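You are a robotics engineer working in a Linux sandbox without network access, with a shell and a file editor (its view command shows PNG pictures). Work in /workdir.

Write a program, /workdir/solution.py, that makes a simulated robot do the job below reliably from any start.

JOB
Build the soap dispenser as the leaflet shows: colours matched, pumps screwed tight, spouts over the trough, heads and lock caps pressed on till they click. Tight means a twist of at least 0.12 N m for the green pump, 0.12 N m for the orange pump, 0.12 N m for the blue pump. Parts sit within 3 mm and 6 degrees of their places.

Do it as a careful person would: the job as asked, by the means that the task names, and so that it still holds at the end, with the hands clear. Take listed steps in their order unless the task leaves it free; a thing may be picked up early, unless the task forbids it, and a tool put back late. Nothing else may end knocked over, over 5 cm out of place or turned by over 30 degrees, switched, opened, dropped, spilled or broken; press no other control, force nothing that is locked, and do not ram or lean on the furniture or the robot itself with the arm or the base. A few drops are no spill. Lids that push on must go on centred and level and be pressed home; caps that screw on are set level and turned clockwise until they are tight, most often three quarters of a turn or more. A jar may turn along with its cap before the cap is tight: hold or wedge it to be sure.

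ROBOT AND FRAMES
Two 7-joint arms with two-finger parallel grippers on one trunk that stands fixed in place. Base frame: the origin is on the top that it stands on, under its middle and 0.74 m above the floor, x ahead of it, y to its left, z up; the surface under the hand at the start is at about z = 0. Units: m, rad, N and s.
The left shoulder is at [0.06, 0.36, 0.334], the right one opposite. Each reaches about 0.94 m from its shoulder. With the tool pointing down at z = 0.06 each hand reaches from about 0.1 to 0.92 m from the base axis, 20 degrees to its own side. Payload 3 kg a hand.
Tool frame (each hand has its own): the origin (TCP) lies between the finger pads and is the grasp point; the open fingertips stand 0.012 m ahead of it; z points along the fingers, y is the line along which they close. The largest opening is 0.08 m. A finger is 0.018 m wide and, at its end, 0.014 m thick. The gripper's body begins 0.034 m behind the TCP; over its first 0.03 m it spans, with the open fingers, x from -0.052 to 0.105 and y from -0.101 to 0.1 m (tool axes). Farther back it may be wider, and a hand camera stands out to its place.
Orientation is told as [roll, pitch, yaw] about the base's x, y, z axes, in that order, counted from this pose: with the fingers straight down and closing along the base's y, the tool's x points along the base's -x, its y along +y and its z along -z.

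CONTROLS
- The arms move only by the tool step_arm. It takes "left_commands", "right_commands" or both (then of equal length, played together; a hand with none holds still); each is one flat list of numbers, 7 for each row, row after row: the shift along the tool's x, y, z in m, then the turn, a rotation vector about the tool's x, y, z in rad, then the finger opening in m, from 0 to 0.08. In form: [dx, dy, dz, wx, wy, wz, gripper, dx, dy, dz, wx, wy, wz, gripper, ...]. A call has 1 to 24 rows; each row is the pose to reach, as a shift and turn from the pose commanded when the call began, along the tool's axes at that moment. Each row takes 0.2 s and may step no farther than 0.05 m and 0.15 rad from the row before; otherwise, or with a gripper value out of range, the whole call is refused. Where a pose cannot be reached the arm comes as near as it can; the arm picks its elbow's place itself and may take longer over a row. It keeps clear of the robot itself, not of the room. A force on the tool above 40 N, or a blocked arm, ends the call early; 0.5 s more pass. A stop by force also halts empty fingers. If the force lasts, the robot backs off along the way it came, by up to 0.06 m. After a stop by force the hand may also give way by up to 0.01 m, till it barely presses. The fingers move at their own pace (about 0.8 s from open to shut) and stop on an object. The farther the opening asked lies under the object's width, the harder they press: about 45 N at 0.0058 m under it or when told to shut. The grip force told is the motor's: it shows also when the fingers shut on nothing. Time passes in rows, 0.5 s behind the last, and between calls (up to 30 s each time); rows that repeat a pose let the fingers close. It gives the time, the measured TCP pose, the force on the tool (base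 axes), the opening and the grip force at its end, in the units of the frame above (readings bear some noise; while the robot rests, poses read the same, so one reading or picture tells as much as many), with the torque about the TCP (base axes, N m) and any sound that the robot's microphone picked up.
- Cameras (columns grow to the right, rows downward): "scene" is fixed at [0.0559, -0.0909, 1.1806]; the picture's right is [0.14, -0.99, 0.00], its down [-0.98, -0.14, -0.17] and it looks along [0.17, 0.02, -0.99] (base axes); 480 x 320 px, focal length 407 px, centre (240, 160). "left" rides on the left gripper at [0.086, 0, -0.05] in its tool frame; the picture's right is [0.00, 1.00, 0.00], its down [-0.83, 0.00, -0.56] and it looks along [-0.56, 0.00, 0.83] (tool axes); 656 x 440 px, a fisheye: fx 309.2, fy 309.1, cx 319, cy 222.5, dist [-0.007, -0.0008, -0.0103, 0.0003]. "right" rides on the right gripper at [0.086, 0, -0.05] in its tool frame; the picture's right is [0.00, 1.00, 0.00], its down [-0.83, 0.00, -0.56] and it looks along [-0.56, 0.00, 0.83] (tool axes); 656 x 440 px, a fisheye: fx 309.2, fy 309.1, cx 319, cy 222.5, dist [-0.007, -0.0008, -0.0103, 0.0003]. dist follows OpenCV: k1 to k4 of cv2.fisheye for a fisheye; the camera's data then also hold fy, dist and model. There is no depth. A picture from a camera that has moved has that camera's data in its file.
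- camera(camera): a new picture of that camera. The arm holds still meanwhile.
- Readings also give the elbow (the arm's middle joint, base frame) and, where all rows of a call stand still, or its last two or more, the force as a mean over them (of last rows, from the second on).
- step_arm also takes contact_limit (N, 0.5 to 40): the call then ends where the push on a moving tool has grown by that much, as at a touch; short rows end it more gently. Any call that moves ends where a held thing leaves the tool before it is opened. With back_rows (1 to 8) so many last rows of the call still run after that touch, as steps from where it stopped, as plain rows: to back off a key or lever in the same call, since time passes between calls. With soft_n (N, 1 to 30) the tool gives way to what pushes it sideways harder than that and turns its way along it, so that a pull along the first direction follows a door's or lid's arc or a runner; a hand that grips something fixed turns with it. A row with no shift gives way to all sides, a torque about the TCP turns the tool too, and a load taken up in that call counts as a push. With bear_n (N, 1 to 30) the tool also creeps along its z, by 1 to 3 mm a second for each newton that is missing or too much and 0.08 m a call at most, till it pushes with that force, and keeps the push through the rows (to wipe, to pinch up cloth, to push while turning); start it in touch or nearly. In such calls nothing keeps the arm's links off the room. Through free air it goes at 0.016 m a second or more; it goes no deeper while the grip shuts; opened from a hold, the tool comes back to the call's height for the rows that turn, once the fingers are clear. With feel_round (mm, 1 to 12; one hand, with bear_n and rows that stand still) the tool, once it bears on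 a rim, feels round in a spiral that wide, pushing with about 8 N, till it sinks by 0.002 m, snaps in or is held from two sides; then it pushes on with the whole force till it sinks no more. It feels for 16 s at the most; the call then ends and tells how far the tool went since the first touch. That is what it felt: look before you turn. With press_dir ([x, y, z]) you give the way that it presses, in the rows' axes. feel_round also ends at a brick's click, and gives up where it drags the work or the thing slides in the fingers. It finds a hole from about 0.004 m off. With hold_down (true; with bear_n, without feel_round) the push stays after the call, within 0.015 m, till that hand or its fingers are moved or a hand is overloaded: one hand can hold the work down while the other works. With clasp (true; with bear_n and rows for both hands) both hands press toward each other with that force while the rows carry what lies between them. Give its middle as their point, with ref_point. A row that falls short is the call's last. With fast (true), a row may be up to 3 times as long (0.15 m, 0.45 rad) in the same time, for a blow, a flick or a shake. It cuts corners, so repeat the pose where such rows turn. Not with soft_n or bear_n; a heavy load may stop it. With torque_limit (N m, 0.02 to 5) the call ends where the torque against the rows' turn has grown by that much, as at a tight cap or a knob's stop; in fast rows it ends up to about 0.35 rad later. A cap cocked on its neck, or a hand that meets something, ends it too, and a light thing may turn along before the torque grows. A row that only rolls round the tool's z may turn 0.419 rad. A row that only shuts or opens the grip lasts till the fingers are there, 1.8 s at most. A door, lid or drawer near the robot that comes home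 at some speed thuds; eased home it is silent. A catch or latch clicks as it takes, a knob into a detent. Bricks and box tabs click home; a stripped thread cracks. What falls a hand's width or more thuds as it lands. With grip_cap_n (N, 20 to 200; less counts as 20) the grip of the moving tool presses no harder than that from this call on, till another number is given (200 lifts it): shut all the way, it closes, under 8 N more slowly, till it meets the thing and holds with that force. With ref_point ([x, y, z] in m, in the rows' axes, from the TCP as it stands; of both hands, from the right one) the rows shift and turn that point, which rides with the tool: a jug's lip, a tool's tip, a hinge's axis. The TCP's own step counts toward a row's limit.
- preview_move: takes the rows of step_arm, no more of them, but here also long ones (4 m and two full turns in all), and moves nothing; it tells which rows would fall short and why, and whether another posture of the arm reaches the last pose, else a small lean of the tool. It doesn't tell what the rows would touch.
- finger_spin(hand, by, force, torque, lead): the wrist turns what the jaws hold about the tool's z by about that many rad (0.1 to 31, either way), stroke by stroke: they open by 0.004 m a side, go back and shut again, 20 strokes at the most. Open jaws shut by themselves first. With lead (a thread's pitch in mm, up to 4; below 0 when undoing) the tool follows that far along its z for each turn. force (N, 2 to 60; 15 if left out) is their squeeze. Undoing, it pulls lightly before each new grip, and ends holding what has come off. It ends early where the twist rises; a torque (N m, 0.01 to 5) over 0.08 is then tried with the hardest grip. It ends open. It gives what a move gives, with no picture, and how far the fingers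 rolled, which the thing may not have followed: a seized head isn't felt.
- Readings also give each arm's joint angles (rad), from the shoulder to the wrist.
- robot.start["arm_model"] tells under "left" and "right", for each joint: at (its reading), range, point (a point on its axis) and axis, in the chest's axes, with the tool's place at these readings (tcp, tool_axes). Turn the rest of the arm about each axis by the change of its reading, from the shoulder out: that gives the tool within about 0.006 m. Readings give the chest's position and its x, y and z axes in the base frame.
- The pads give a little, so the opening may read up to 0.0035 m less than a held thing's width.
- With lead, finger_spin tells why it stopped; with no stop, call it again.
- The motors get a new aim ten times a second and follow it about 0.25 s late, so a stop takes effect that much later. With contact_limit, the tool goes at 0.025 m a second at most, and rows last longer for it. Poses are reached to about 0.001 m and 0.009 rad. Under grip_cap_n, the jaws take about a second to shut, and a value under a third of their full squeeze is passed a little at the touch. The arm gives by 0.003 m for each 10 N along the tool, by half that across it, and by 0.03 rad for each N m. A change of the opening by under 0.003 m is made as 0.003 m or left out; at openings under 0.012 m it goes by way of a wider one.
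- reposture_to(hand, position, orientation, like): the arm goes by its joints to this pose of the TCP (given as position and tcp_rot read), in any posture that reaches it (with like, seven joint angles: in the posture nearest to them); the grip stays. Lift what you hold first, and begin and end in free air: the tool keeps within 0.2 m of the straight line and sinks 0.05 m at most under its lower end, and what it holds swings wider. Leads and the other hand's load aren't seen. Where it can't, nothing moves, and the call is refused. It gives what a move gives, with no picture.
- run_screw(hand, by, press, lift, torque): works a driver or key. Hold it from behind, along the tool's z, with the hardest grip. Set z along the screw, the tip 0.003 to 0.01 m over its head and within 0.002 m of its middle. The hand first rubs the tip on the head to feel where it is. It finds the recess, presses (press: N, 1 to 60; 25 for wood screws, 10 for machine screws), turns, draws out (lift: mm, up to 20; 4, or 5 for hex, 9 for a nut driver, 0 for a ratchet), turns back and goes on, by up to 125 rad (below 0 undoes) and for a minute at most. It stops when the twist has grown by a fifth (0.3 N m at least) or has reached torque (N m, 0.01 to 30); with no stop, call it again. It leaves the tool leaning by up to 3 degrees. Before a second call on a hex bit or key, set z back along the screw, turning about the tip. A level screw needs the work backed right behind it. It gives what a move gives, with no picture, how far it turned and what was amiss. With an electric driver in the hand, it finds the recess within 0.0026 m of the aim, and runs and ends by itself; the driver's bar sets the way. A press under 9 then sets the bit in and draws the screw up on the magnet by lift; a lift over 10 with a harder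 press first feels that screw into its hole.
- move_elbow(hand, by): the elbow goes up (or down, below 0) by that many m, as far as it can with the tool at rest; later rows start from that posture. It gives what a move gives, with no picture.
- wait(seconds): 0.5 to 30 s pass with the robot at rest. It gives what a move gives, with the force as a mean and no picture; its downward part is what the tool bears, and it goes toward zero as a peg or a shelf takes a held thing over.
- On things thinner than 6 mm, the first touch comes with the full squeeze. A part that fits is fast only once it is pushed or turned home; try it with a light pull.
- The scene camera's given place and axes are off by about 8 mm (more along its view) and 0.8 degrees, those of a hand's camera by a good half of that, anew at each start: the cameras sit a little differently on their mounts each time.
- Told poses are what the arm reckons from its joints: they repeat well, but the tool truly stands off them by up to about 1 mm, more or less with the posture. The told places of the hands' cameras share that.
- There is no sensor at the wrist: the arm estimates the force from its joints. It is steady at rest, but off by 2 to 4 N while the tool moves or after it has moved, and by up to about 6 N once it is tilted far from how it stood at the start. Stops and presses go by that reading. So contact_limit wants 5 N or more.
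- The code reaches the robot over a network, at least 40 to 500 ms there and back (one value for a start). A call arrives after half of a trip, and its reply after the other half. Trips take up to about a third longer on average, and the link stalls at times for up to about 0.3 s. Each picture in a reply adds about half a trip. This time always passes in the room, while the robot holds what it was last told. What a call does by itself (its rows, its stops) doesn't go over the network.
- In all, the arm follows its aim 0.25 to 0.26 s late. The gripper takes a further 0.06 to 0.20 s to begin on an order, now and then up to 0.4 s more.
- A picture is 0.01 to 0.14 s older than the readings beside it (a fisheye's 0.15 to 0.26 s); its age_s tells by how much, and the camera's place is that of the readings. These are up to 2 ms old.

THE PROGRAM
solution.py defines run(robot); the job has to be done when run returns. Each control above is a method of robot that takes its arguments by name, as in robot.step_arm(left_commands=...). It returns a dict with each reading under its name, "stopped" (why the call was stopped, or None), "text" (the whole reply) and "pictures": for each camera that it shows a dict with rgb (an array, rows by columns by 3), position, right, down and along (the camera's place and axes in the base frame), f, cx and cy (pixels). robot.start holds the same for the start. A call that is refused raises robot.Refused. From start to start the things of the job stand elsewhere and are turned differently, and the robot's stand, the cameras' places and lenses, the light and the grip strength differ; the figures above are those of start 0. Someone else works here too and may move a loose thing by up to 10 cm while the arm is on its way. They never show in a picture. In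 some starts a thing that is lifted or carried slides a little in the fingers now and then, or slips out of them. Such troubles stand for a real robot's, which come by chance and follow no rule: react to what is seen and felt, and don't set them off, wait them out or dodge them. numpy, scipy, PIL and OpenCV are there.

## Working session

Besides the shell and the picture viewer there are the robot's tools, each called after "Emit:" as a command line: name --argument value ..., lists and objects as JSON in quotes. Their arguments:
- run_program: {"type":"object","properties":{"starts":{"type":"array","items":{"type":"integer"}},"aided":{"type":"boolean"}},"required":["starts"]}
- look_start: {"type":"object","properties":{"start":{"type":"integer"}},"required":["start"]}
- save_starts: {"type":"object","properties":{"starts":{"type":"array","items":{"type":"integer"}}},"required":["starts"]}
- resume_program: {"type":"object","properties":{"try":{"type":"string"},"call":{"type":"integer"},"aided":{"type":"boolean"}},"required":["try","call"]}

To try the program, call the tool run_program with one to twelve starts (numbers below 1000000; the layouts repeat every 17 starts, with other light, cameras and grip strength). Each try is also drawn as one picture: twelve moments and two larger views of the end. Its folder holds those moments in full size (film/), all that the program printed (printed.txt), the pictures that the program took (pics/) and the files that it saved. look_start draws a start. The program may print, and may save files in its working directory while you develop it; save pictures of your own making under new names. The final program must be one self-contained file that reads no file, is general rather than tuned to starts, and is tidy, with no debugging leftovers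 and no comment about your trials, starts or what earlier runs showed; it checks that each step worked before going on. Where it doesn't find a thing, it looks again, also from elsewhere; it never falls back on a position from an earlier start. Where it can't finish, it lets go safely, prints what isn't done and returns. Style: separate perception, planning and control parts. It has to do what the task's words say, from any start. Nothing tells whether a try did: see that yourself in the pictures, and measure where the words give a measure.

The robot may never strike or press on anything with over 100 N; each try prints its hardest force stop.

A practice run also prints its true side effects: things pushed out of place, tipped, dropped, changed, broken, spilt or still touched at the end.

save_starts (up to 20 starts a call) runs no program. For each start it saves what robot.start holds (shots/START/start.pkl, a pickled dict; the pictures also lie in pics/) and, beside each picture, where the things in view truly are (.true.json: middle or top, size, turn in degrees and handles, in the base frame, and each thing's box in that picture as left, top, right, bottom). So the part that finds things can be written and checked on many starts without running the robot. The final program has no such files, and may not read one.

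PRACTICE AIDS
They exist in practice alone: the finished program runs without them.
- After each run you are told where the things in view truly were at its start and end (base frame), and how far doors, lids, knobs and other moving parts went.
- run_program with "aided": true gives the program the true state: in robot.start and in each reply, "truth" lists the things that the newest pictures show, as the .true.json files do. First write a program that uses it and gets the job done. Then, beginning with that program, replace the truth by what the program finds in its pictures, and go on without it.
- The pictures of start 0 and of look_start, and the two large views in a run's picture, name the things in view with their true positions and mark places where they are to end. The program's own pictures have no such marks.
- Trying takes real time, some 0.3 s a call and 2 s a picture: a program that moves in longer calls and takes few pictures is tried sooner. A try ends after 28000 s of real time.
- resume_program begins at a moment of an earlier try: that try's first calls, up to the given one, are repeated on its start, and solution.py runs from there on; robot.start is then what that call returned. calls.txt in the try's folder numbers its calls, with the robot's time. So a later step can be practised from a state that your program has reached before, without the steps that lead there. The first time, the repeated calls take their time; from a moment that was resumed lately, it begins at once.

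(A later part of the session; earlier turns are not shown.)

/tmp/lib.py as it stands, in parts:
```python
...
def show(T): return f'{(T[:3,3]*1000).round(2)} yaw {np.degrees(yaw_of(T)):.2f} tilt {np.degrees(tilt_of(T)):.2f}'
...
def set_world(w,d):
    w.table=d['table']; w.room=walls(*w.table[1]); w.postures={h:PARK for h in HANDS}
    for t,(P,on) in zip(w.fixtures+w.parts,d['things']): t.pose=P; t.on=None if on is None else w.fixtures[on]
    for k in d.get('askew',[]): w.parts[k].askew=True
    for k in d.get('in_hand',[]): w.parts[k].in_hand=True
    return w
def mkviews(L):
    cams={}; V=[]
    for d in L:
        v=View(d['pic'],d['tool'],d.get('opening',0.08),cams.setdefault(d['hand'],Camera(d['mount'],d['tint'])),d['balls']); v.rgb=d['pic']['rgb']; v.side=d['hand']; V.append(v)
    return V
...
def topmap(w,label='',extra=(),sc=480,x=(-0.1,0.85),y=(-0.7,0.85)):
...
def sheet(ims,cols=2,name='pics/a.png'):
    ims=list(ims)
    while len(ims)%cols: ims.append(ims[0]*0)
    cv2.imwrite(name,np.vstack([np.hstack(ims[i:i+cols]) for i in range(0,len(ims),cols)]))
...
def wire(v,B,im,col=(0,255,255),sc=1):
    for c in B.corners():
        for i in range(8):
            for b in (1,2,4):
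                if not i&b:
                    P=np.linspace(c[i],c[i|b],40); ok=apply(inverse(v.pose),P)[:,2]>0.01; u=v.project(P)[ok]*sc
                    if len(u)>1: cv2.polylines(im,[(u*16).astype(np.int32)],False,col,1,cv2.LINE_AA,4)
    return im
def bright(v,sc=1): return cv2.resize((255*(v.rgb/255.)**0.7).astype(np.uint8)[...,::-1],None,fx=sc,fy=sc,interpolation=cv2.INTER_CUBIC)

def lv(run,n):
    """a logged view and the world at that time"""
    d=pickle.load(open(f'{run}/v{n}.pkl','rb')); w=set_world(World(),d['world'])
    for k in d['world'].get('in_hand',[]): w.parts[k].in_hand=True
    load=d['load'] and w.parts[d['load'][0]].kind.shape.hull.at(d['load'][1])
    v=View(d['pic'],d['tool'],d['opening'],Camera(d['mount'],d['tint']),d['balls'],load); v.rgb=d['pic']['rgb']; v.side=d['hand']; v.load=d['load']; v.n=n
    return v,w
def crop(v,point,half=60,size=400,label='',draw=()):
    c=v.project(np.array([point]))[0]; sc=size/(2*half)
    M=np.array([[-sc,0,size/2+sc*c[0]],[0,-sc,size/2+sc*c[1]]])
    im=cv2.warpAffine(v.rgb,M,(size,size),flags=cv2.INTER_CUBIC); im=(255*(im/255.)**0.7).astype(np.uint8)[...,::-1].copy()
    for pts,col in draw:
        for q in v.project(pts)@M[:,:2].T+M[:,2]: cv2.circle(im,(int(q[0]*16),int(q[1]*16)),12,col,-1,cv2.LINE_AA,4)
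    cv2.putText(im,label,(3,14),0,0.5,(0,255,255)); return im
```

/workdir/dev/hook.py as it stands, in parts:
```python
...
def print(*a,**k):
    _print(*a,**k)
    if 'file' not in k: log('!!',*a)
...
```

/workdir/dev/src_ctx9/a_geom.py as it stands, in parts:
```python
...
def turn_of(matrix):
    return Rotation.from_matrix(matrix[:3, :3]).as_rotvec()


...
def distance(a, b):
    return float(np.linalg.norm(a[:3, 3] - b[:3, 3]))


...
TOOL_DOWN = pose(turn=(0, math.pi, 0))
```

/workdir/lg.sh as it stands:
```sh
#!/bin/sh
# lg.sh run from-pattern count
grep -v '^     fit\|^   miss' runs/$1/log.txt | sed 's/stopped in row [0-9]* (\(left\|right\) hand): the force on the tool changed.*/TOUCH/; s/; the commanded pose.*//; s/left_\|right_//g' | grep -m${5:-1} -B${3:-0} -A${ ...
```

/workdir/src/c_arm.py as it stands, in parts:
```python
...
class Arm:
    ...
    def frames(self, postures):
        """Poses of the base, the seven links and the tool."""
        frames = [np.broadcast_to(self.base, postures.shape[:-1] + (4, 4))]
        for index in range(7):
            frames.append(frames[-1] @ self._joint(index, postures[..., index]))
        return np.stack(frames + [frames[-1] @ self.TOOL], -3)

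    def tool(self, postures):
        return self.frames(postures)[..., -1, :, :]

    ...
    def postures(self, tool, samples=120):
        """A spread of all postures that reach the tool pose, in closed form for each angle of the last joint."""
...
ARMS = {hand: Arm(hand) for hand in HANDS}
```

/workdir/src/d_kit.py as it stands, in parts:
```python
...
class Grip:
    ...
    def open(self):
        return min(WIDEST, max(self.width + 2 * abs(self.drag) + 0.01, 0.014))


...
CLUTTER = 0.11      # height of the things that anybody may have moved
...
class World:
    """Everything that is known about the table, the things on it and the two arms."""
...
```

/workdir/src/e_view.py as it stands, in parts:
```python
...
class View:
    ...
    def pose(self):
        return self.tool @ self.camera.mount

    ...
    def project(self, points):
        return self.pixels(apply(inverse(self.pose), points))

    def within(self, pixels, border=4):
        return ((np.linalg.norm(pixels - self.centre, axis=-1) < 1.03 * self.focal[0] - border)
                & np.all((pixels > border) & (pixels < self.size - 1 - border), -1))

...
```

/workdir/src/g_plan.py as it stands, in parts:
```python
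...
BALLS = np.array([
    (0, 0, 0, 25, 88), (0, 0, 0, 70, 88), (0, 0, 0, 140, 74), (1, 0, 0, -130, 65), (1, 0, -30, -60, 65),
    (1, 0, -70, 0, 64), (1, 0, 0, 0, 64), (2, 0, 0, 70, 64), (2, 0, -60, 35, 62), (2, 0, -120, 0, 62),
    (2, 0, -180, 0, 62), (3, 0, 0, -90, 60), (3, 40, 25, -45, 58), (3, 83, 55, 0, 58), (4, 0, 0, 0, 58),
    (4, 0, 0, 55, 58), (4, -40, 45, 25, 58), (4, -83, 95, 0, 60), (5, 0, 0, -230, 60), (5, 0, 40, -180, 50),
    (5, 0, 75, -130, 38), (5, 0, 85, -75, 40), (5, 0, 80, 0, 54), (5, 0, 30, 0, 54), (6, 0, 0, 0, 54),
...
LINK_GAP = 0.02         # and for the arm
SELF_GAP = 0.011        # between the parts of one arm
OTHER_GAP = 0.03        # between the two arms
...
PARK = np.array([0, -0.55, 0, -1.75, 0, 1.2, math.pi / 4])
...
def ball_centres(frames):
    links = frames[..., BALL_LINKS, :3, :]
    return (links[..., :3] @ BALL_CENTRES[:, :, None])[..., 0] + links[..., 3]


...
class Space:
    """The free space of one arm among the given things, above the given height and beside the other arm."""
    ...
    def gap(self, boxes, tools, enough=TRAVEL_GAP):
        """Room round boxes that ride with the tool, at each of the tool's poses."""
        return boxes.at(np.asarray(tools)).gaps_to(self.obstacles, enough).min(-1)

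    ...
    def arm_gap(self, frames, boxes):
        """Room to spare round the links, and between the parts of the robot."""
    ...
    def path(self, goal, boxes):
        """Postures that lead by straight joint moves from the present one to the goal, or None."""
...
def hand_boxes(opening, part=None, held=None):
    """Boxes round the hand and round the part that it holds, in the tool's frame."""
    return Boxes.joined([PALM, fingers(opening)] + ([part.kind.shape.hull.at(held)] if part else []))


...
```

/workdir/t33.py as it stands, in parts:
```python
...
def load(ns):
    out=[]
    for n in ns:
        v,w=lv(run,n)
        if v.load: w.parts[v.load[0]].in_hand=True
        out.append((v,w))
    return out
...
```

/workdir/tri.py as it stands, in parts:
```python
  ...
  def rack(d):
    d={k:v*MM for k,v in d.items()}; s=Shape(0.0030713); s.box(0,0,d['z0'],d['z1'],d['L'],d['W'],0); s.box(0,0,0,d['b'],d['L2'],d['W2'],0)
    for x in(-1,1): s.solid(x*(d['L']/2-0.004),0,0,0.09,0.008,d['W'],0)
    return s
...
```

```bash
cd /workdir && cat t21.py && sed -i 's/^SELF_GAP = 0.011 /SELF_GAP = 0.0145/' src/g_plan.py && (python t21.py 2 3 6 7 12 13 16 1 11 0 4 5 8 9 10 14 15 > /tmp/t21.out 2>&1 &) ; W=170 ./lg.sh 037_start57 'out of reach' 6 6 2 | grep -v REFUSED; echo ====53; W=190 ./lg.sh 037_start53 '^!! .*head' 14 24 1
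```

```text
from lib import *
for i in map(int,sys.argv[1:]):
    w=found(i); out=[]; t=time.time()
    if i in (6,13):
        for c,P in zip(w.of_kind(CAP),[P for k,c,P in Ls[i] if k=='lock cap']): c.pose=P
    for p in w.parts:
        for k in range(4):
            T=next_transfer(w,p)
            nm=lambda p:p.kind.name.split()[-1][:4]
            if not T: out.append(nm(p)+':NONE'); break
            out.append((nm(p) if T.seats else 'RELAY-'+nm(T.part))+f":{T.hand[0]}{T.grip.cost:.1f}+{T.take.cost:.1f}+{T.leave.cost:.1f}"*bool(T.cost>2.5 or not T.seats))
            T.part.pose=T.leave.place; T.part.on=None
            if T.seats: break
        p.pose=w.goal(p); p.on=w.stand
    print(i,' '.join(out),round(time.time()-t),flush=True)
== t=757.5 cpu=116 take lock cap left grip#7 1.2+1.4+0.1 
       lock cap True T[320.1, 21.6, 0.3] yaw0.0 tilt0/0
       lock cap True T[320.2, 21.4, 0.3] yaw0.0 tilt0/0
     t=791.9 z=23.4 F=[ 1.9 -0.5  3.4] Tz=0.03 w=0.0292  out of reach
!! lock cap: something is in the way
== t=791.9 recover False
locate 2 14 doubt ['blue pump'] moved ['plate holder[248.7 695.9 0.0|0.0 0.0 89.1]']
locate 3 16 doubt [] moved []
   recovered t=901.8 cpu=130
== t=901.8 cpu=138 take lock cap left grip#16 5.2+1.5+0.2 RELAY [420.0 630.0 0.0|0.0 0.0 30.0]
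       lock cap True T[320.1, 21.4, 0.3] yaw0.0 tilt0/0
       lock cap True T[320.5, 21.3, 0.3] yaw0.0 tilt0/0
     t=961.2 z=33.3 F=[ 1.6 -0.6  2.1] Tz=0.04 w=0.0288  out of reach
!! lock cap: something is in the way
== t=961.2 recover False
locate 4 14 doubt [] moved []
   recovered t=1032.6 cpu=146
== t=1032.6 cpu=153 take lock cap left grip#25 5.7+1.1+0.1 RELAY [420.0 630.0 0.0|0.0 0.0 45.0]
====53
     test Tz -0.03 -> -0.09 lag 0.002 z=119.8
     test Tz -0.09 -> -0.01 lag 0.005 z=119.7
     t=1590.7 z=119.1 F=[-0.5 -1.  -0.3] Tz=-0.01 w=0.0304  stopped in row 16 (left hand): the torque grew by the amount asked
     stroke False Tz 0.06 -> -0.01 Fz -0.3 z=119.1 w=0.0304
     test Tz -0.01 -> 0.07 lag 0.009 z=119.1
     test Tz 0.07 -> 0.08 lag 0.008 z=119.1
     t=1602.5 z=120.4 F=[-0.2  0.7 -0.2] Tz=-0.14 w=0.0301  stopped in row 3 (left hand): the torque grew by the amount asked
     stroke False Tz -0.06 -> -0.14 Fz -0.2 z=120.4 w=0.0301
     test Tz -0.14 -> 0.07 lag 0.009 z=120.3
     test Tz 0.07 -> 0.44 lag 0.020 z=120.4
   screwed t=1610.5
== t=1610.5 cpu=154 take green pump head right grip#-1 4.3+1.9+0.3 RELAY [540.0 -410.0 0.0|0.0 0.0 45.0]
   ** v128 green pump head [ 0.239 -0.399  0.01 ] -> [ 0.151 -0.355  0.01 ] yaw 174.0->176.0 tilt 0
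   ** v128 blue pump [ 0.338 -0.144  0.092] -> [ 0.337 -0.145  0.086] yaw -69.0->-71.0 tilt 0
!! green pump head: the green pump head is not where it was
== t=1638.9 recover False
locate 3 14 doubt [] moved ['pump rack[263.0 -357.3 0.0|0.0 0.0 65.1]', 'head board[201.9 -331.2 0.0|0.0 0.0 67.7]', 'green pump head[150.1 -375.0 0.0|0.0 0.0 175.8]']
   recovered t=1725.0 cpu=177
== t=1725.0 cpu=183 take orange pump head left grip#57 1.8+0.9+1.5 RELAY [420.0 230.0 0.0|-0.0 -0.0 -135.0]
       orange pump head True T[0.4, 0.1, 0.0] yaw-0.5 tilt0/0
       orange pump head True T[0.2, 0.3, 0.0] yaw-0.4 tilt0/0
   took True w=0.0216
   REFUSED left from [1.292, 0.459, -1.733, -2.642, 1.684, 2.887, 2.71] to [1.755, 0.562, -1.75, -2.875, 1.695, 2.76, 2.74] other [0.0, -0.55, -0.0, -1.75, -0.0, 1.2, 0.79] it found no way t
   REFUSED left from [1.527, 0.496, -1.747, -2.758, 1.682, 2.835, 2.726] to [1.755, 0.562, -1.75, -2.875, 1.695, 2.76, 2.74] other [0.0, -0.55, -0.0, -1.75, -0.0, 1.2, 0.79] it found no way 
   hand v145 before T[1.0, 0.2, -0.1] yaw0.1 tilt0/0 after T[0.8, 0.2, -0.1] yaw-0.2 tilt0/0 d=[-0.0 -0.0 -0.0|-0.0 0.0 0.3]
   hand v146 before T[0.5, -0.9, 0.1] yaw-0.2 tilt0/0 after T[0.4, -0.9, 0.0] yaw-0.5 tilt0/0 d=[-0.0 -0.0 0.1|-0.0 0.0 0.3]
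     t=1820.9 z=20.7 F=[-2.2  5.   9.7] Tz=-0.02 w=0.0216  TOUCH
       orange pump head True T[-0.3, -0.1, 0.0] yaw-0.9 tilt0/0
!! green pump head: no hand can get at it
== t=1830.3 recover False
locate 4 14 doubt [] moved []
   recovered t=1915.8 cpu=193
!! green pump head: no hand can get at it
== t=1915.8 recover True
locate 5 14 doubt [] moved []
   recovered t=2003.1 cpu=202
!! green pump head: no hand can get at it
== t=2003.1 recover False
locate 6 14 doubt [] moved []
```

```bash
cd /workdir && grep -n '\*\* \|the force on the tool \(was\|exceeded\|rose\|reached\)\|over 40\|blocked\|^==\|^!!' runs/037_start53/log.txt | cut -c1-190 | sed -n 1,75p; grep -h -o 'stopped[^;]*' runs/037_start5[1357]/log.txt runs/037_start6*/log.txt | sed 's/row [0-9]*//; s/left\|right//; s/[0-9.]\+/N/g' | sort | uniq -c
```

```text
4:== t=184.3 cpu=61 take lock bar left grip#1 0.3+0.3+0.3 RELAY [580.0 510.0 0.0|0.0 0.0 -45.0]
23:== t=263.8 cpu=64 take green name plate right grip#0 0.0+0.1+0.3 
49:== t=308.9 cpu=69 take orange name plate right grip#0 0.0+0.7+0.3 
56:== t=317.9 cpu=73 take orange name plate right grip#0 0.0+0.7+0.3 
82:== t=360.8 cpu=81 take blue name plate left grip#38 2.3+1.5+0.2 
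83:   ** v51 orange square bottle [0.391 0.297 0.051] -> [0.383 0.298 0.051] yaw -91.0->-91.0 tilt 0
110:== t=428.5 cpu=95 take trough right grip#10 0.3+0.1+0.3 
136:!! trough: the trough did not stay as it was put
137:== t=505.1 recover False
141:== t=620.7 cpu=116 take green bottle right grip#4 0.6+0.6+0.3 
166:== t=696.0 cpu=118 take orange bottle right grip#0 0.0+0.1+0.3 
191:== t=747.9 cpu=121 take blue bottle left grip#0 0.0+0.2+0.1 
215:== t=810.5 cpu=123 take lock bar left grip#9 0.8+0.3+0.1 
241:== t=876.6 cpu=126 take lock cap left grip#0 0.0+0.1+0.1 
266:== t=926.4 cpu=132 take lock cap right grip#3 0.6+0.2+0.2 
290:== t=993.5 cpu=136 take green pump right grip#3 0.6+0.2+0.1 
319:== t=1052.5 screw green pump
361:== t=1193.5 cpu=140 take orange pump left grip#0 0.0+0.1+0.1 
362:   ** v116 green pump [ 0.351 -0.013  0.092] -> [ 0.351 -0.014  0.086] yaw -10.0->-11.0 tilt 0
392:== t=1261.6 screw orange pump
435:== t=1407.0 cpu=145 take blue pump left grip#0 0.0+0.4+0.1 
436:   ** v122 orange pump [ 0.344 -0.08   0.092] -> [ 0.344 -0.079  0.086] yaw -100.0->-101.0 tilt 0
466:== t=1459.9 screw blue pump
517:== t=1610.5 cpu=154 take green pump head right grip#-1 4.3+1.9+0.3 RELAY [540.0 -410.0 0.0|0.0 0.0 45.0]
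518:   ** v128 green pump head [ 0.239 -0.399  0.01 ] -> [ 0.151 -0.355  0.01 ] yaw 174.0->176.0 tilt 0
519:   ** v128 blue pump [ 0.338 -0.144  0.092] -> [ 0.337 -0.145  0.086] yaw -69.0->-71.0 tilt 0
521:!! green pump head: the green pump head is not where it was
522:== t=1638.9 recover False
525:== t=1725.0 cpu=183 take orange pump head left grip#57 1.8+0.9+1.5 RELAY [420.0 230.0 0.0|-0.0 -0.0 -135.0]
555:!! green pump head: no hand can get at it
556:== t=1830.3 recover False
559:!! green pump head: no hand can get at it
560:== t=1915.8 recover True
563:!! green pump head: no hand can get at it
564:== t=2003.1 recover False
567:!! green pump head: no hand can get at it
568:== t=2088.9 recover False
571:!! green pump head: no hand can get at it
572:== t=2174.1 recover True
575:!! green pump head: no hand can get at it
576:== t=2280.1 recover False
579:!! green pump head: no hand can get at it
580:== t=2363.2 recover False
583:!! green pump head: no hand can get at it
584:!! not done: green pump head, orange pump head, blue pump head
      5 stopped ( hand): the held thing left the tool
     31 stopped in  ( hand): it sank and bears again, or is held from two sides
    150 stopped in  ( hand): the force on the tool changed by as much as was asked
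     16 stopped in  ( hand): the force on the tool passed its limit at N N (the readings are from after the stop)
      4 stopped in  ( hand): the held thing left the tool
     50 stopped in  ( hand): the torque grew by the amount asked
```

```bash
cd /workdir && grep -B4 'passed its limit' runs/037_start5[1357]/log.txt runs/037_start6[12]/log.txt | grep -v 'fit v' | sed 's#runs/037_start##; s/log.txt//; s/stopped in row/row/; s/(the readings.*//' | cut -c1-190; cat > t76.py <<'E'
from lib import *
for n in (126,127,128):
    d=pickle.load(open(f'runs/037_start53/v{n}.pkl','rb'))
    print(n,d['hand'],show(d['tool']),[(t['name'],t['centre'],t['yaw']) for t in d['truth'] if 'rack' in t['name'] or 'board' in t['name'] or 'head' in t['name']])
ims=[bright(lv('runs/037_start53',n)[0]) for n in (122,128,130,131)]
sheet(ims,2)
E
python t76.py; awk '$2>1600 && $2<1645' runs/037_start53/calls.txt | tr '\n' ';'
```

```text
51/-       stand True T[1.9, 0.2, 0.5] yaw-0.1 tilt0/0
51/-   miss [[-0.2, 0.0], [-0.0, -0.0]]
51/-     t=703.7 z=112.5 F=[ 0.7  1.2 -1.7] Tz=0.08 w=0.0449  row 4 (left hand): the force on the tool changed by as much as was asked; the commanded pose now lies on the row's line, as far 
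51/-   touch [-0.4 0.4 16.6|-0.0 0.1 0.2] short=0
51/:     t=705.6 z=94.9 F=[-0.4  0.4 -0.3] Tz=0.09 w=0.0449  row 5 (left hand): the force on the tool passed its limit at 40 N 
--
53/-   hand v87 before T[-0.5, -0.2, 1.0] yaw0.0 tilt0/0 after T[-0.5, -0.2, 0.9] yaw0.0 tilt0/0 d=[0.0 -0.0 0.1|0.0 -0.0 0.0]
53/-       stand True T[-0.5, 0.3, 0.5] yaw-0.1 tilt0/0
53/-   miss [[-0.5, -0.1], [-0.4, -0.1]]
53/:     t=739.2 z=92.2 F=[ 1.3 -0.2 -0.5] Tz=0.17 w=0.0453  row 8 (right hand): the force on the tool passed its limit at 40 N 
--
55/-   hand v76 before T[0.6, 0.6, 1.0] yaw0.3 tilt1/0 after T[0.6, 0.6, 1.3] yaw0.3 tilt1/0 d=[0.0 -0.0 -0.3|-0.0 0.0 0.0]
55/-       stand True T[-0.7, 0.6, 0.5] yaw0.3 tilt0/0
55/-   miss [[-0.1, 0.3], [-0.1, 0.3]]
55/:     t=657.3 z=92.5 F=[ 0.1  1.8 -0.3] Tz=0.02 w=0.0454  row 8 (left hand): the force on the tool passed its limit at 40 N 
--
57/-       lock bar True T[0.1, -0.4, 0.0] yaw0.1 tilt0/0
57/-       lock bar True T[0.0, -0.4, 0.0] yaw0.1 tilt0/0
57/:     t=721.1 z=12.4 F=[-1.  -0.7 -0.1] Tz=0.04 w=0.0556  row 8 (right hand): the force on the tool passed its limit at 40 N 
--
61/-       lock bar True T[1.6, -0.3, 0.0] yaw0.1 tilt0/0
61/-       lock bar True T[1.5, -0.4, 0.0] yaw0.2 tilt0/0
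61/:     t=711.1 z=12.0 F=[1.  0.4 2.8] Tz=0.03 w=0.0559  row 8 (left hand): the force on the tool passed its limit at 40 N 
126 left [ 338.1 -144.   246.9] yaw 128.78 tilt 180.00 [('green pump head', [0.239, -0.399, 0.01], 174.0), ('orange pump head', [0.216, -0.201, 0.01], -178.0), ('blue pump head', [0.475, -0.247, 0.01], 147.0)]
127 left [ 337.2 -144.5  179.2] yaw 83.80 tilt 179.79 [('green pump head', [0.239, -0.399, 0.01], 174.0), ('orange pump head', [0.216, -0.201, 0.01], -178.0), ('blue pump head', [0.475, -0.247, 0.01], 147.0)]
128 right [ 242.4 -397.4   80. ] yaw 170.20 tilt 167.39 [('green pump head', [0.151, -0.355, 0.01], 176.0), ('orange pump head', [0.216, -0.201, 0.01], -178.0), ('blue pump head', [0.475, -0.247, 0.01], 147.0)]
777 1600.9 s step_arm;778 1602.5 s step_arm;779 1603.9 s step_arm;780 1605.4 s step_arm;781 1607.3 s step_arm;782 1609.0 s step_arm;783 1610.5 s step_arm;784 1620.8 s reposture_to;785 1623.7 s reposture_to;786 1629.0 s reposture_to;787 1631.2 s reposture_to;788 1633.3 s reposture_to;789 1635.4 s reposture_to;790 1637.4 s reposture_to;791 1638.9 s wait;792 1639.4 s camera;793 1641.2 s wait;794 1641.7 s camera;795 1643.5 s wait;796 1644.1 s camera;
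```

View /workdir/pics/a.png

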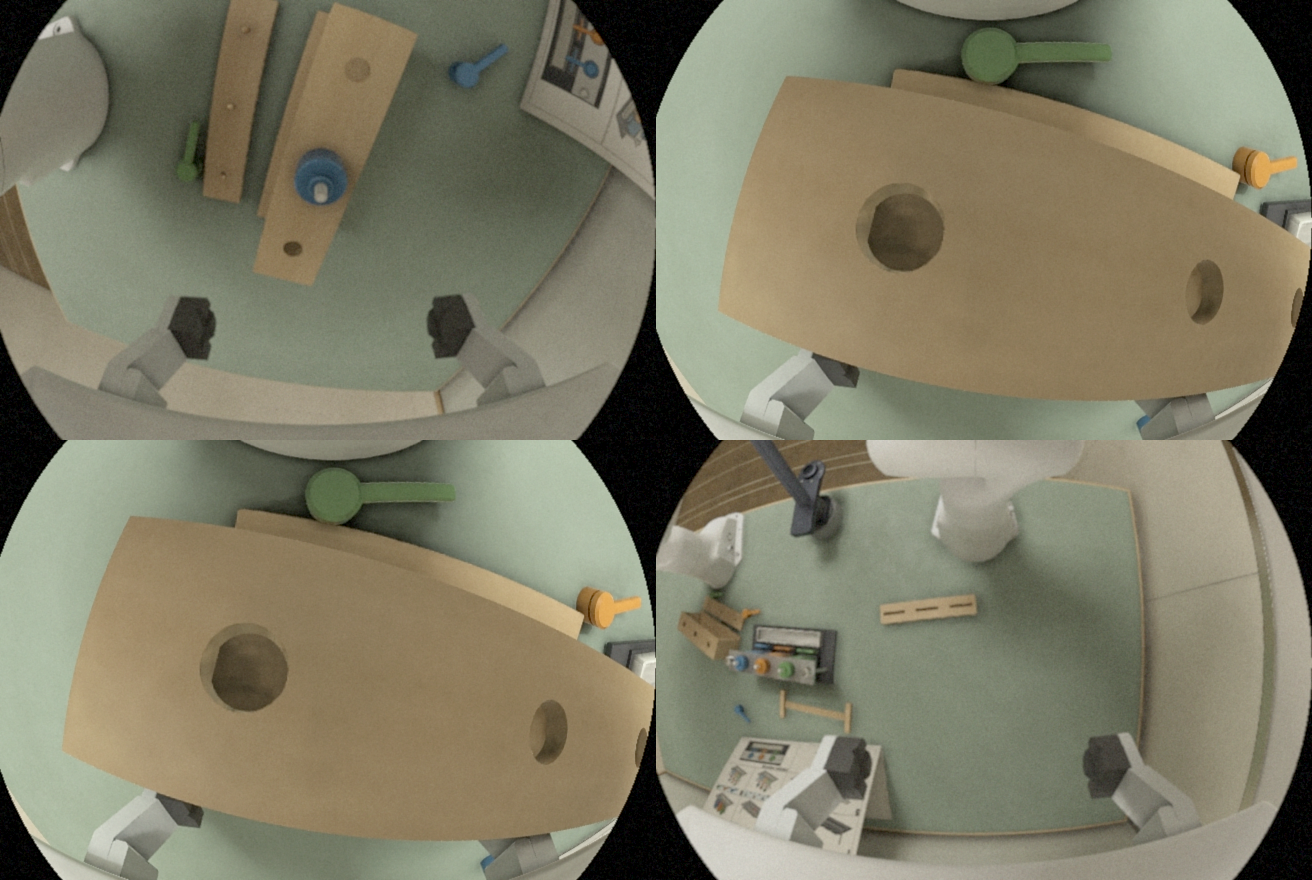

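```bash
cd /workdir && grep 'rack' runs/037_start53/log.txt | cut -c1-150; cat > t76.py <<'E'
from lib import *
run='runs/037_start53'
ims=[]
for n in (109,110,116,122,123,127):
    v,w=lv(run,n); im=bright(v); wire(v,w.rack.hull,im); wire(v,w.board.hull,im,(255,0,255)); cv2.putText(im,f'v{n} {v.side}',(5,20),0,0.7,(0,255,255)); ims.append(cv2.resize(im,None,fx=0.7,fy=0.7)); print(n,show(w.rack.pose))
sheet(ims,3)
E
python t76.py
```

```text
     fit v110 pump rack 3.0 [0.3 0.3 1.2|0.0 0.0 0.0] 0.95/330
     fit v110 pump rack 1.0 [0.0 0.0 1.2|0.0 0.0 0.0] 0.95/330
     fit v116 pump rack 3.0 [-0.0 -0.0 0.7|0.0 0.0 -0.3] 0.74/400
     fit v116 pump rack 1.0 [-0.0 -0.0 0.7|0.0 0.0 0.0] 0.75/397
     fit v122 pump rack 3.0 [0.6 -0.3 1.3|0.0 0.0 0.1] 0.98/330
     fit v122 pump rack 1.0 [0.0 -0.0 1.3|0.0 0.0 -0.0] 0.98/330
locate 3 14 doubt [] moved ['pump rack[263.0 -357.3 0.0|0.0 0.0 65.1]', 'head board[201.9 -331.2 0.0|0.0 0.0 67.7]', 'green pump head[150.1 -375.0 0.0
109 [ 355.63 -358.29    0.  ] yaw 86.35 tilt 0.00
110 [ 355.63 -358.29    0.  ] yaw 86.35 tilt 0.00
116 [ 355.32 -357.93    0.  ] yaw 86.39 tilt 0.00
122 [ 355.37 -357.94    0.  ] yaw 86.06 tilt 0.00
123 [ 355.71 -357.34    0.  ] yaw 86.13 tilt 0.00
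127 [ 355.71 -357.34    0.  ] yaw 86.13 tilt 0.00
```

View /workdir/pics/a.png

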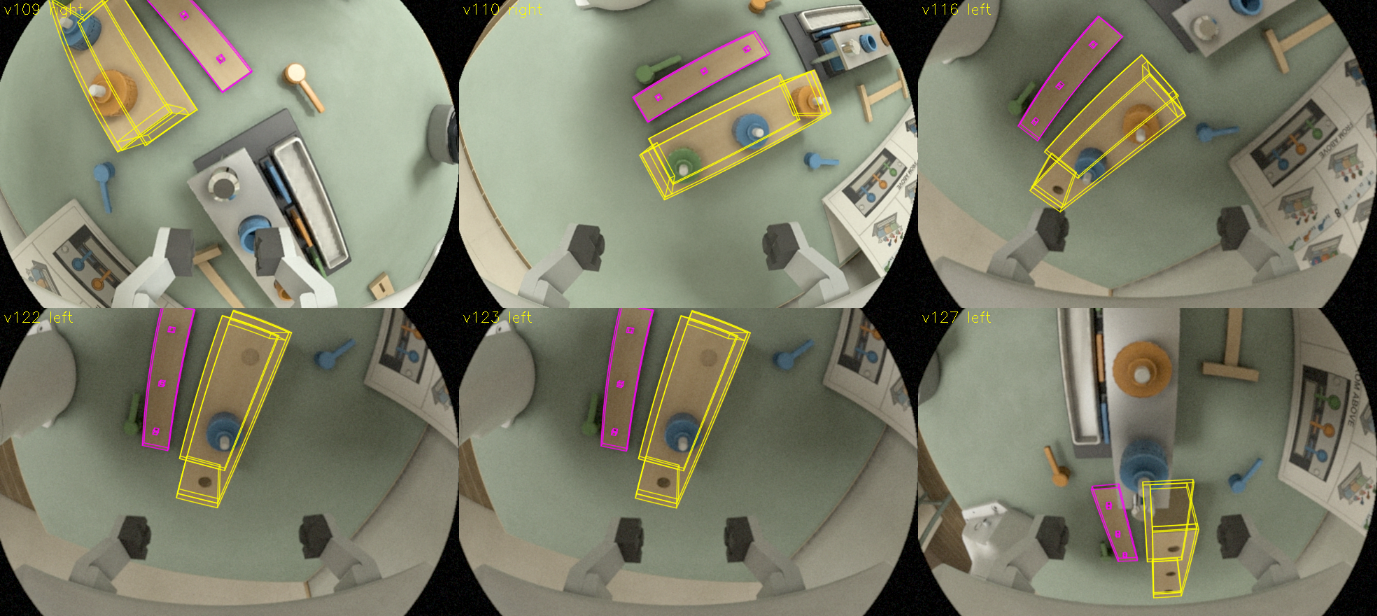

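```bash
cd /workdir && ls runs/037_start53 | grep -v '^v[0-9]*.pkl' | tr '\n' ' '; ls runs/037_start53/film | tr '\n' ' '; cat > t77.py <<'E'
from lib import *
v,w=lv('runs/037_start53',128)
print(show(v.tool),np.degrees(turn_of(v.tool@TOOL_DOWN)))
arm=ARMS['right']; Q=arm.postures(v.tool,400); B=v.balls[len(BALLS):,:3]
q=Q[np.argmin([np.abs(ball_centres(arm.frames(x))-B).sum() for x in Q])]; print(q)
S=Space(w,'right',w.things); boxes=hand_boxes(0.08)
print('gap at end',S.gap(boxes,[v.tool]),S.arm_gap(arm.frames(q),boxes))
for k in range(4):
    w.postures['right']=PARK
    for above in (CLUTTER,0):
        S=Space(w,'right',w.things,above); path=S.path(q,boxes)
        print(k,above,path and len(path))
        if path:
            for a,b in zip([PARK]+path,path):
                P=np.linspace(a,b,9); T=arm.tool(P); print('  ',b.round(2),(Space(w,'right',w.things).gap(boxes,T,0.05)*1000).round(),(T[:,:3,3]*1000).round().astype(int).tolist()[::4])
            break
E
python t77.py
```

```text
calls.txt film film.png locate1.pkl locate10.pkl locate2.pkl locate3.pkl locate4.pkl locate5.pkl locate6.pkl locate7.pkl locate8.pkl locate9.pkl log.txt pics printed.txt solution.py 00_0s.png 01_50s.png 02_128s.png 03_230s.png 04_354s.png 05_544s.png 06_840s.png 07_1039s.png 08_1277s.png 09_1572s.png 10_2164s.png 11_2465s.png [ 242.4 -397.4   80. ] yaw 170.20 tilt 167.39 [ 0.9639 12.584  -9.7454]
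[-0.8572  0.3122  0.7914 -2.7198  2.6839  3.6064 -1.8144]
gap at end [0.025] 0.011037379125982598
0 0.11 2
   [-0.69 -0.05  0.82 -2.13  2.28  2.31 -1.57] [50. 50. 50. 50. 50. 50. 33. 14. 12.] [[381, -360, 656], [550, -134, 596], [698, -201, 480]]
   [-0.86  0.31  0.79 -2.72  2.68  3.61 -1.81] [12. 23. 42. 47. 50. 26. 12. -5. 27.] [[698, -201, 480], [560, -362, 176], [242, -397, 80]]
1 0.11 3
   [-0.67  0.2   0.62 -2.4   2.46  2.95 -1.77] [50. 50. 50. 50. 47. 25. 39. 50. 50.] [[381, -360, 656], [633, -235, 501], [561, -396, 151]]
   [-0.83  0.22  0.75 -2.61  2.54  3.34 -1.78] [ 50.  47.  30.  19.  14.  14.  16.   8. -13.] [[561, -396, 151], [470, -413, 108], [373, -424, 86]]
   [-0.86  0.31  0.79 -2.72  2.68  3.61 -1.81] [-13. -10.  -7.  -5.   4.  19.  20.  24.  27.] [[373, -424, 86], [307, -412, 77], [242, -397, 80]]
2 0.11 3
   [-0.77  0.28  0.54 -2.47  2.36  3.34 -1.57] [50. 50. 50. 50. 44. 45. 50. 50. 19.] [[381, -360, 656], [662, -330, 463], [424, -508, 91]]
   [-0.95  0.15  0.71 -2.68  2.52  3.45 -2.08] [ 19.  22.  18.   5. -11. -12. -12. -10.   6.] [[424, -508, 91], [368, -497, 94], [310, -486, 98]]
   [-0.86  0.31  0.79 -2.72  2.68  3.61 -1.81] [ 6. 14. 21. 27. 30. 30. 28. 25. 27.] [[310, -486, 98], [278, -440, 85], [242, -397, 80]]
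3 0.11 2
   [-0.64  0.15  0.65 -2.28  2.41  3.02 -1.54] [50. 50. 50. 50. 46. 18. 19. 48. 50.] [[381, -360, 656], [638, -223, 542], [611, -388, 214]]
   [-0.86  0.31  0.79 -2.72  2.68  3.61 -1.81] [50. 50. 50. 32. 26. -8. -8. 18. 27.] [[611, -388, 214], [435, -409, 102], [242, -397, 80]]
```

```bash
cd /workdir; for s in 51 59 60; do echo "=== $s"; grep -v '^     fit\|^   miss\|REFUSED' runs/037_start$s/log.txt | sed 's/stopped in row [0-9]* (\(left\|right\) hand): the force on the tool changed.*/TOUCH/; s/; the commanded pose.*//' | awk '/take lock bar/{c++} c' | grep -v 'bottle\|plate\|trough' | grep -n 'bar\|seek\|left the\|touch\|seated\|hand v\|sank\|limit' | cut -c1-170 | tail -n 32 | head -26; done; cat /tmp/t21.out
```

```text
=== 51
1:== t=711.6 cpu=180 take lock bar left grip#2 0.3+0.6+0.1 
2:       lock bar True T[1.1, -0.8, 0.0] yaw0.2 tilt0/0
3:       lock bar True T[1.0, -0.8, 0.0] yaw0.2 tilt0/0
5:   hand v90 before T[0.4, 0.7, -0.1] yaw0.0 tilt0/0 after T[0.8, 0.7, 0.8] yaw0.3 tilt0/0 d=[-0.4 0.0 -0.9|-0.0 -0.2 -0.3]
7:   hand v92 before T[0.9, 0.7, 1.2] yaw-0.1 tilt0/0 after T[0.9, 0.7, 1.1] yaw-0.1 tilt0/0 d=[0.0 0.0 0.0|-0.0 0.0 -0.0]
9:!! lock bar: the stand is not where it was
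11:   seek False [258.7 -196.9 0.0|-0.0 -0.0 -95.0] T[1.0, 0.4, 0.5] yaw-0.0 tilt0/0
14:   hand v109 before T[2.5, 0.5, -2.9] yaw0.7 tilt0/0 after T[0.7, 0.5, 0.8] yaw0.7 tilt0/0 d=[1.8 -0.0 -3.6|-0.0 0.1 0.0]
16:   hand v111 before T[0.3, 0.6, 0.3] yaw0.7 tilt0/0 after T[0.3, 0.6, 0.2] yaw0.6 tilt0/0 d=[-0.0 0.0 0.1|-0.0 0.0 0.0]
18:!! lock bar: the stand is not where it was
20:   seek False [259.1 -197.2 0.0|-0.0 -0.0 -94.9] T[0.9, -0.0, 0.5] yaw-0.1 tilt0/0
23:     t=939.9 z=247.7 F=[ 0.1 -1.1 -2.6] Tz=-0.09 w=0.0 thud stopped (left hand): the held thing left the tool
24:!! lock bar: the lock bar has slipped out of the fingers
26:   fallen lock bar [353.7 -172.3 0.0|0.0 0.0 88.1] 0.93/1512 askew=False T[-0.7, -0.3, 0.0] yaw-0.1 tilt0/0
27:locate 6 18 doubt [] moved ['lock bar[353.7 -172.3 0.0|0.0 0.0 88.1]']
33:   hand v148 before T[-0.3, -0.5, -0.1] yaw-0.9 tilt0/0 after T[-0.3, -0.5, -0.2] yaw-0.9 tilt0/0 d=[-0.0 0.0 0.1|-0.0 0.0 0.0]
34:   hand v149 before T[-0.7, -0.1, -0.5] yaw-0.9 tilt0/0 after T[-0.7, -0.1, -0.6] yaw-0.9 tilt0/0 d=[-0.0 0.0 0.1|0.0 -0.0 -0.0]
41:   hand v153 before T[-1.1, 0.3, -1.4] yaw0.0 tilt0/0 after T[-1.1, 0.3, -0.8] yaw0.0 tilt0/0 d=[-0.0 0.0 -0.6|-0.0 -0.0 0.0]
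42:   hand v154 before T[-1.0, -0.3, -0.7] yaw0.0 tilt0/0 after T[-1.0, -0.3, -0.5] yaw0.0 tilt0/0 d=[-0.0 0.0 -0.2|-0.0 -0.0 -0.0]
45:!! lock bar: no hand can get at it
49:!! lock bar: no hand can get at it
53:!! lock bar: no hand can get at it
57:!! lock bar: no hand can get at it
61:!! lock bar: no hand can get at it
65:!! lock bar: no hand can get at it
66:!! not done: lock bar, lock cap, lock cap, green pump, orange pump, blue pump, green pump head, orange pump head, blue pump head
=== 59
28:   hand v100 before T[0.3, 0.1, 0.0] yaw0.0 tilt0/0 after T[0.3, 0.1, -0.2] yaw0.0 tilt0/0 d=[-0.0 0.0 0.2|-0.0 -0.0 0.0]
29:   hand v101 before T[0.0, -0.5, -0.8] yaw0.0 tilt0/0 after T[0.0, -0.5, -1.0] yaw0.0 tilt0/0 d=[-0.0 0.0 0.2|-0.0 -0.0 -0.0]
32:!! lock bar: no hand can get at it
34:   fallen lock bar [314.4 -267.3 98.5|-3.8 -3.2 -93.8] 0.82/1343 askew=True T[-0.0, -0.4, 0.5] yaw-0.1 tilt4/4
36:   fallen lock bar [314.4 -267.5 98.6|-3.6 -3.4 -93.8] 0.84/1276 askew=True T[-0.2, -0.4, 0.4] yaw-0.1 tilt4/4
38:   fallen lock bar [314.3 -267.1 98.6|-3.8 -3.4 -93.9] 0.80/1292 askew=True T[0.2, -0.3, 0.4] yaw-0.1 tilt4/5
41:!! lock bar: no hand can get at it
43:   fallen lock bar [314.2 -267.0 98.3|-3.8 -3.2 -93.8] 0.81/1260 askew=True T[0.3, -0.2, 0.7] yaw-0.1 tilt4/4
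45:   fallen lock bar [314.2 -267.0 98.3|-3.8 -3.3 -93.9] 0.79/1211 askew=True T[0.3, -0.2, 0.7] yaw-0.1 tilt4/4
47:   fallen lock bar [314.1 -267.3 98.4|-3.8 -3.3 -93.9] 0.81/1140 askew=True T[-0.0, -0.2, 0.6] yaw-0.1 tilt4/4
50:!! lock bar: no hand can get at it
52:   fallen lock bar [314.3 -267.2 98.2|-3.6 -3.3 -93.9] 0.84/1282 askew=True T[0.1, -0.3, 0.9] yaw-0.0 tilt4/4
54:   fallen lock bar [314.1 -267.5 98.3|-3.7 -3.3 -93.9] 0.90/1227 askew=True T[-0.2, -0.1, 0.7] yaw-0.1 tilt4/4
56:   fallen lock bar [314.4 -267.4 98.9|-3.7 -3.3 -93.8] 0.87/1193 askew=True T[-0.2, -0.4, 0.2] yaw-0.2 tilt4/4
59:!! lock bar: no hand can get at it
61:   fallen lock bar [314.4 -267.6 98.8|-3.8 -3.3 -93.8] 0.80/1335 askew=True T[-0.3, -0.5, 0.2] yaw-0.2 tilt4/4
63:   fallen lock bar [314.5 -267.4 98.4|-3.9 -3.2 -93.8] 0.75/1230 askew=True T[-0.1, -0.5, 0.6] yaw-0.2 tilt4/5
65:   fallen lock bar [314.1 -267.1 98.4|-3.9 -3.5 -93.9] 0.82/1170 askew=True T[0.2, -0.2, 0.6] yaw-0.1 tilt4/5
68:!! lock bar: no hand can get at it
70:   fallen lock bar [314.3 -267.4 98.4|-3.7 -3.1 -93.9] 0.83/1212 askew=True T[-0.1, -0.3, 0.6] yaw-0.1 tilt4/4
72:   fallen lock bar [314.2 -267.5 98.4|-3.9 -3.0 -93.9] 0.84/1207 askew=True T[-0.2, -0.3, 0.7] yaw-0.1 tilt4/4
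74:   fallen lock bar [314.5 -267.2 98.5|-3.2 4.0 86.2] 0.83/1227 askew=True T[-0.1, 0.6, 0.5] yaw-0.2 tilt4/5
77:!! lock bar: no hand can get at it
79:   fallen lock bar [314.3 -267.2 98.1|-3.7 -3.2 -93.8] 0.78/1274 askew=True T[0.1, -0.3, 0.9] yaw-0.1 tilt4/4
81:   fallen lock bar [314.3 -267.2 98.1|-3.7 -3.2 -93.8] 0.78/1273 askew=True T[0.1, -0.3, 0.9] yaw-0.1 tilt4/4
83:   fallen lock bar [314.2 -267.4 98.6|-3.8 -3.3 -93.9] 0.88/1252 askew=True T[-0.1, -0.3, 0.4] yaw-0.1 tilt4/4
=== 60
308:   seated [1.0 -0.3 0.3|0.0 -0.0 0.0] fast=False
309:== t=5033.6 cpu=965 take lock bar left grip#10 1.1+0.4+0.6 
310:       lock bar True T[-1.0, 0.0, 0.0] yaw-0.0 tilt0/0
311:       lock bar True T[-1.0, 0.0, 0.0] yaw-0.0 tilt0/0
312:     t=5055.9 z=13.8 F=[1.5 2.  1.2] Tz=0.04 w=0.0559  stopped in row 8 (left hand): the force on the tool passed its limit at 40 N (the readings are from after the s
314:   hand v523 before T[0.8, 0.2, -3.3] yaw0.6 tilt0/0 after T[0.5, 0.2, 0.1] yaw0.7 tilt0/0 d=[0.3 0.0 -3.4|-0.0 0.3 -0.1]
315:     t=5072.9 z=172.7 F=[ 0.4  1.5 -0.7] Tz=-0.07 w=0.0099  stopped in row 3 (left hand): the held thing left the tool
316:!! lock bar: the lock bar has slipped out of the fingers
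318:   fallen lock bar [411.2 219.0 5.9|3.9 -0.7 88.9] 0.84/1608 askew=True T[-0.8, -0.7, 0.2] yaw0.1 tilt177/4
319:locate 23 18 doubt ['orange pump'] moved ['lock bar[411.2 219.0 5.9|3.9 -0.7 88.9]']
320:   fallen lock bar [411.2 219.0 5.9|3.9 -0.7 88.9] 0.84/1608 askew=True T[-0.8, -0.7, 0.2] yaw0.1 tilt177/4
322:   fallen lock bar [411.2 219.0 5.9|3.9 -0.7 88.9] 0.84/1608 askew=True T[-0.8, -0.7, 0.2] yaw0.1 tilt177/4
330:   hand v550 before T[-182.4, 173.1, -134.9] yaw0.0 tilt0/0 after T[-182.4, 173.1, -135.0] yaw0.0 tilt0/0 d=[0.0 0.0 0.1|-0.0 0.0 -0.0]
331:   hand v551 before T[-174.5, 173.7, -7.8] yaw0.0 tilt0/0 after T[-174.5, 173.7, -7.7] yaw0.0 tilt0/0 d=[-0.0 -0.0 -0.1|-0.0 -0.0 -0.0]
338:   hand v555 before T[-0.2, -0.2, -0.1] yaw1.1 tilt0/0 after T[-0.2, -0.2, -0.2] yaw1.1 tilt0/0 d=[-0.0 0.0 0.0|-0.0 0.0 0.1]
339:   hand v556 before T[-0.3, -1.1, 0.1] yaw1.1 tilt0/0 after T[-0.3, -1.1, 0.4] yaw1.0 tilt0/0 d=[-0.0 -0.0 -0.2|-0.0 0.0 0.1]
342:!! lock bar: no hand can get at it
344:   fallen lock bar [411.0 219.3 6.0|3.1 -1.5 88.9] 0.81/1302 askew=True T[-1.2, -0.9, 0.1] yaw0.1 tilt177/3
347:!! lock bar: no hand can get at it
349:   fallen lock bar [411.2 219.2 5.8|2.9 -1.6 88.9] 0.91/1494 askew=True T[-1.1, -0.8, 0.3] yaw0.1 tilt177/3
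352:!! lock bar: no hand can get at it
354:   fallen lock bar [410.8 218.8 6.3|3.4 -1.4 89.0] 0.86/1574 askew=True T[-0.7, -1.1, -0.2] yaw0.0 tilt177/3
357:!! lock bar: no hand can get at it
359:   fallen lock bar [411.3 219.1 5.9|2.6 -2.0 88.9] 0.92/1651 askew=True T[-0.9, -0.7, 0.1] yaw0.1 tilt177/3
362:!! lock bar: no hand can get at it
364:   fallen lock bar [411.0 219.0 5.8|1.3 3.4 -91.0] 0.73/1503 askew=True T[0.8, 0.9, 0.2] yaw0.1 tilt177/3
2 RELAY-bar:l0.0+0.3+0.3 plat plat plat:l2.3+1.6+0.2 trou bott bott bott bar cap cap pump pump pump RELAY-head:r4.3+2.0+0.6 head head head 55
```

```bash
cd /workdir && W=200 ./lg.sh 037_start59 'lock bar did not stay' 22 3 1 | grep -v REFUSED; cat > t78.py <<'E'
# t78.py run:locateN:part ... top map and nearest crops of a part after a locate
from lib import *
rows=[]
for a in sys.argv[1:]:
    run,n,k=a.split(':')[:3]; half=int((a.split(':')+[130])[3]); d=pickle.load(open(f'runs/{run}/locate{n}.pkl','rb')); w=set_world(World(),d['after']); V=mkviews(d['views'])
    p=w.parts[int(k)]; c=p.pose[:3,3]; V=sorted([v for v in V if v.within(v.project(c[None]),40)[0]],key=lambda v:distance(v.pose,p.pose))[:2]
    im=topmap(w,a,sc=1000,x=(c[0]-0.2,c[0]+0.2),y=(c[1]-0.25,c[1]+0.25))
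    rows.append(np.hstack([cv2.resize(im,(500,400))]+[crop(v,c,half,400) for v in V]))
cv2.imwrite('pics/a.png',np.vstack(rows))
E
python t78.py 037_start51:6:7 037_start59:6:7 037_start60:25:7; cat /tmp/t21.out
```

```text
   hand v67 before T[0.2, -0.2, 0.0] yaw-0.1 tilt0/0 after T[0.2, -0.2, 0.1] yaw-0.1 tilt0/0 d=[-0.0 -0.0 -0.1|0.0 0.0 -0.0]
       stand True T[1.2, -0.7, 0.5] yaw-0.1 tilt0/0
   hand v68 before T[0.5, -0.3, 0.1] yaw-0.1 tilt0/0 after T[0.5, -0.3, 0.6] yaw-0.1 tilt0/0 d=[-0.0 -0.0 -0.5|0.0 0.0 -0.0]
       stand True T[1.1, 0.4, 0.5] yaw-0.1 tilt0/0
     t=669.6 z=93.6 F=[-0.8 -0.6  1.8] Tz=0.08 w=0.0452  TOUCH
   touch [1.1 0.5 -0.8|0.1 -0.2 -0.1] short=0
   seated [1.1 0.5 -0.8|0.1 -0.2 -0.1] fast=False
   inseat v69 blue bottle True [0.1 0.4 -0.6|-0.2 1.1 0.1] 0.70/218 T[1.6, 0.6, -0.2] yaw-0.1 tilt0/0
== t=679.0 cpu=103 take lock bar left grip#9 0.8+0.4+0.0 
       lock bar True T[-0.8, 0.4, 0.0] yaw0.2 tilt0/0
       lock bar True T[-0.7, 0.5, 0.0] yaw0.2 tilt0/0
   took True w=0.0452
   hand v72 before T[0.9, -0.6, 0.4] yaw-0.1 tilt0/0 after T[1.0, -0.6, 0.2] yaw-0.0 tilt0/0 d=[-0.1 0.0 0.2|-0.0 -0.1 -0.0]
       stand True T[0.9, 0.5, 0.5] yaw0.1 tilt0/0
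   hand v74 before T[1.0, -0.1, -0.5] yaw-0.0 tilt0/0 after T[1.0, -0.1, -0.5] yaw-0.0 tilt0/0 d=[0.0 -0.0 0.0|-0.0 -0.0 -0.0]
       stand True T[0.4, 0.7, 0.5] yaw0.1 tilt0/0
     t=736.0 z=124.8 F=[-0.5 -0.5  0.1] Tz=0.12 w=0.0452  TOUCH
   touch [0.9 0.1 19.3|-0.2 -0.0 0.1] short=0
     t=765.5 z=117.2 F=[-1.2 -0.7  2.3] Tz=0.22 w=0.0452  stopped in row 5 (left hand): it sank and bears again, or is held from two sides
     t=777.2 z=111.3 F=[-1.   0.6  1.3] Tz=0.07 w=0.0452  stopped in row 5 (left hand): it sank and bears again, or is held from two sides
   seated [-1.8 4.4 5.8|0.2 -3.5 2.4] fast=False
   inseat v75 lock bar False [0.8 3.1 0.7|-3.1 0.9 1.3] 0.49/221 T[-0.8, 3.9, 6.5] yaw2.1 tilt4/0
!! lock bar: the lock bar did not stay as it was put
== t=784.7 recover False
   fallen lock bar [314.4 -267.2 98.3|-3.9 -3.1 -93.8] 0.82/1207 askew=True T[0.2, -0.4, 0.7] yaw-0.1 tilt4/4
locate 2 18 doubt ['stand'] moved ['lock bar[314.4 -267.2 98.3|-3.9 -3.1 -93.8]']
2 RELAY-bar:l0.0+0.3+0.3 plat plat plat:l2.3+1.6+0.2 trou bott bott bott bar cap cap pump pump pump RELAY-head:r4.3+2.0+0.6 head head head 55
```

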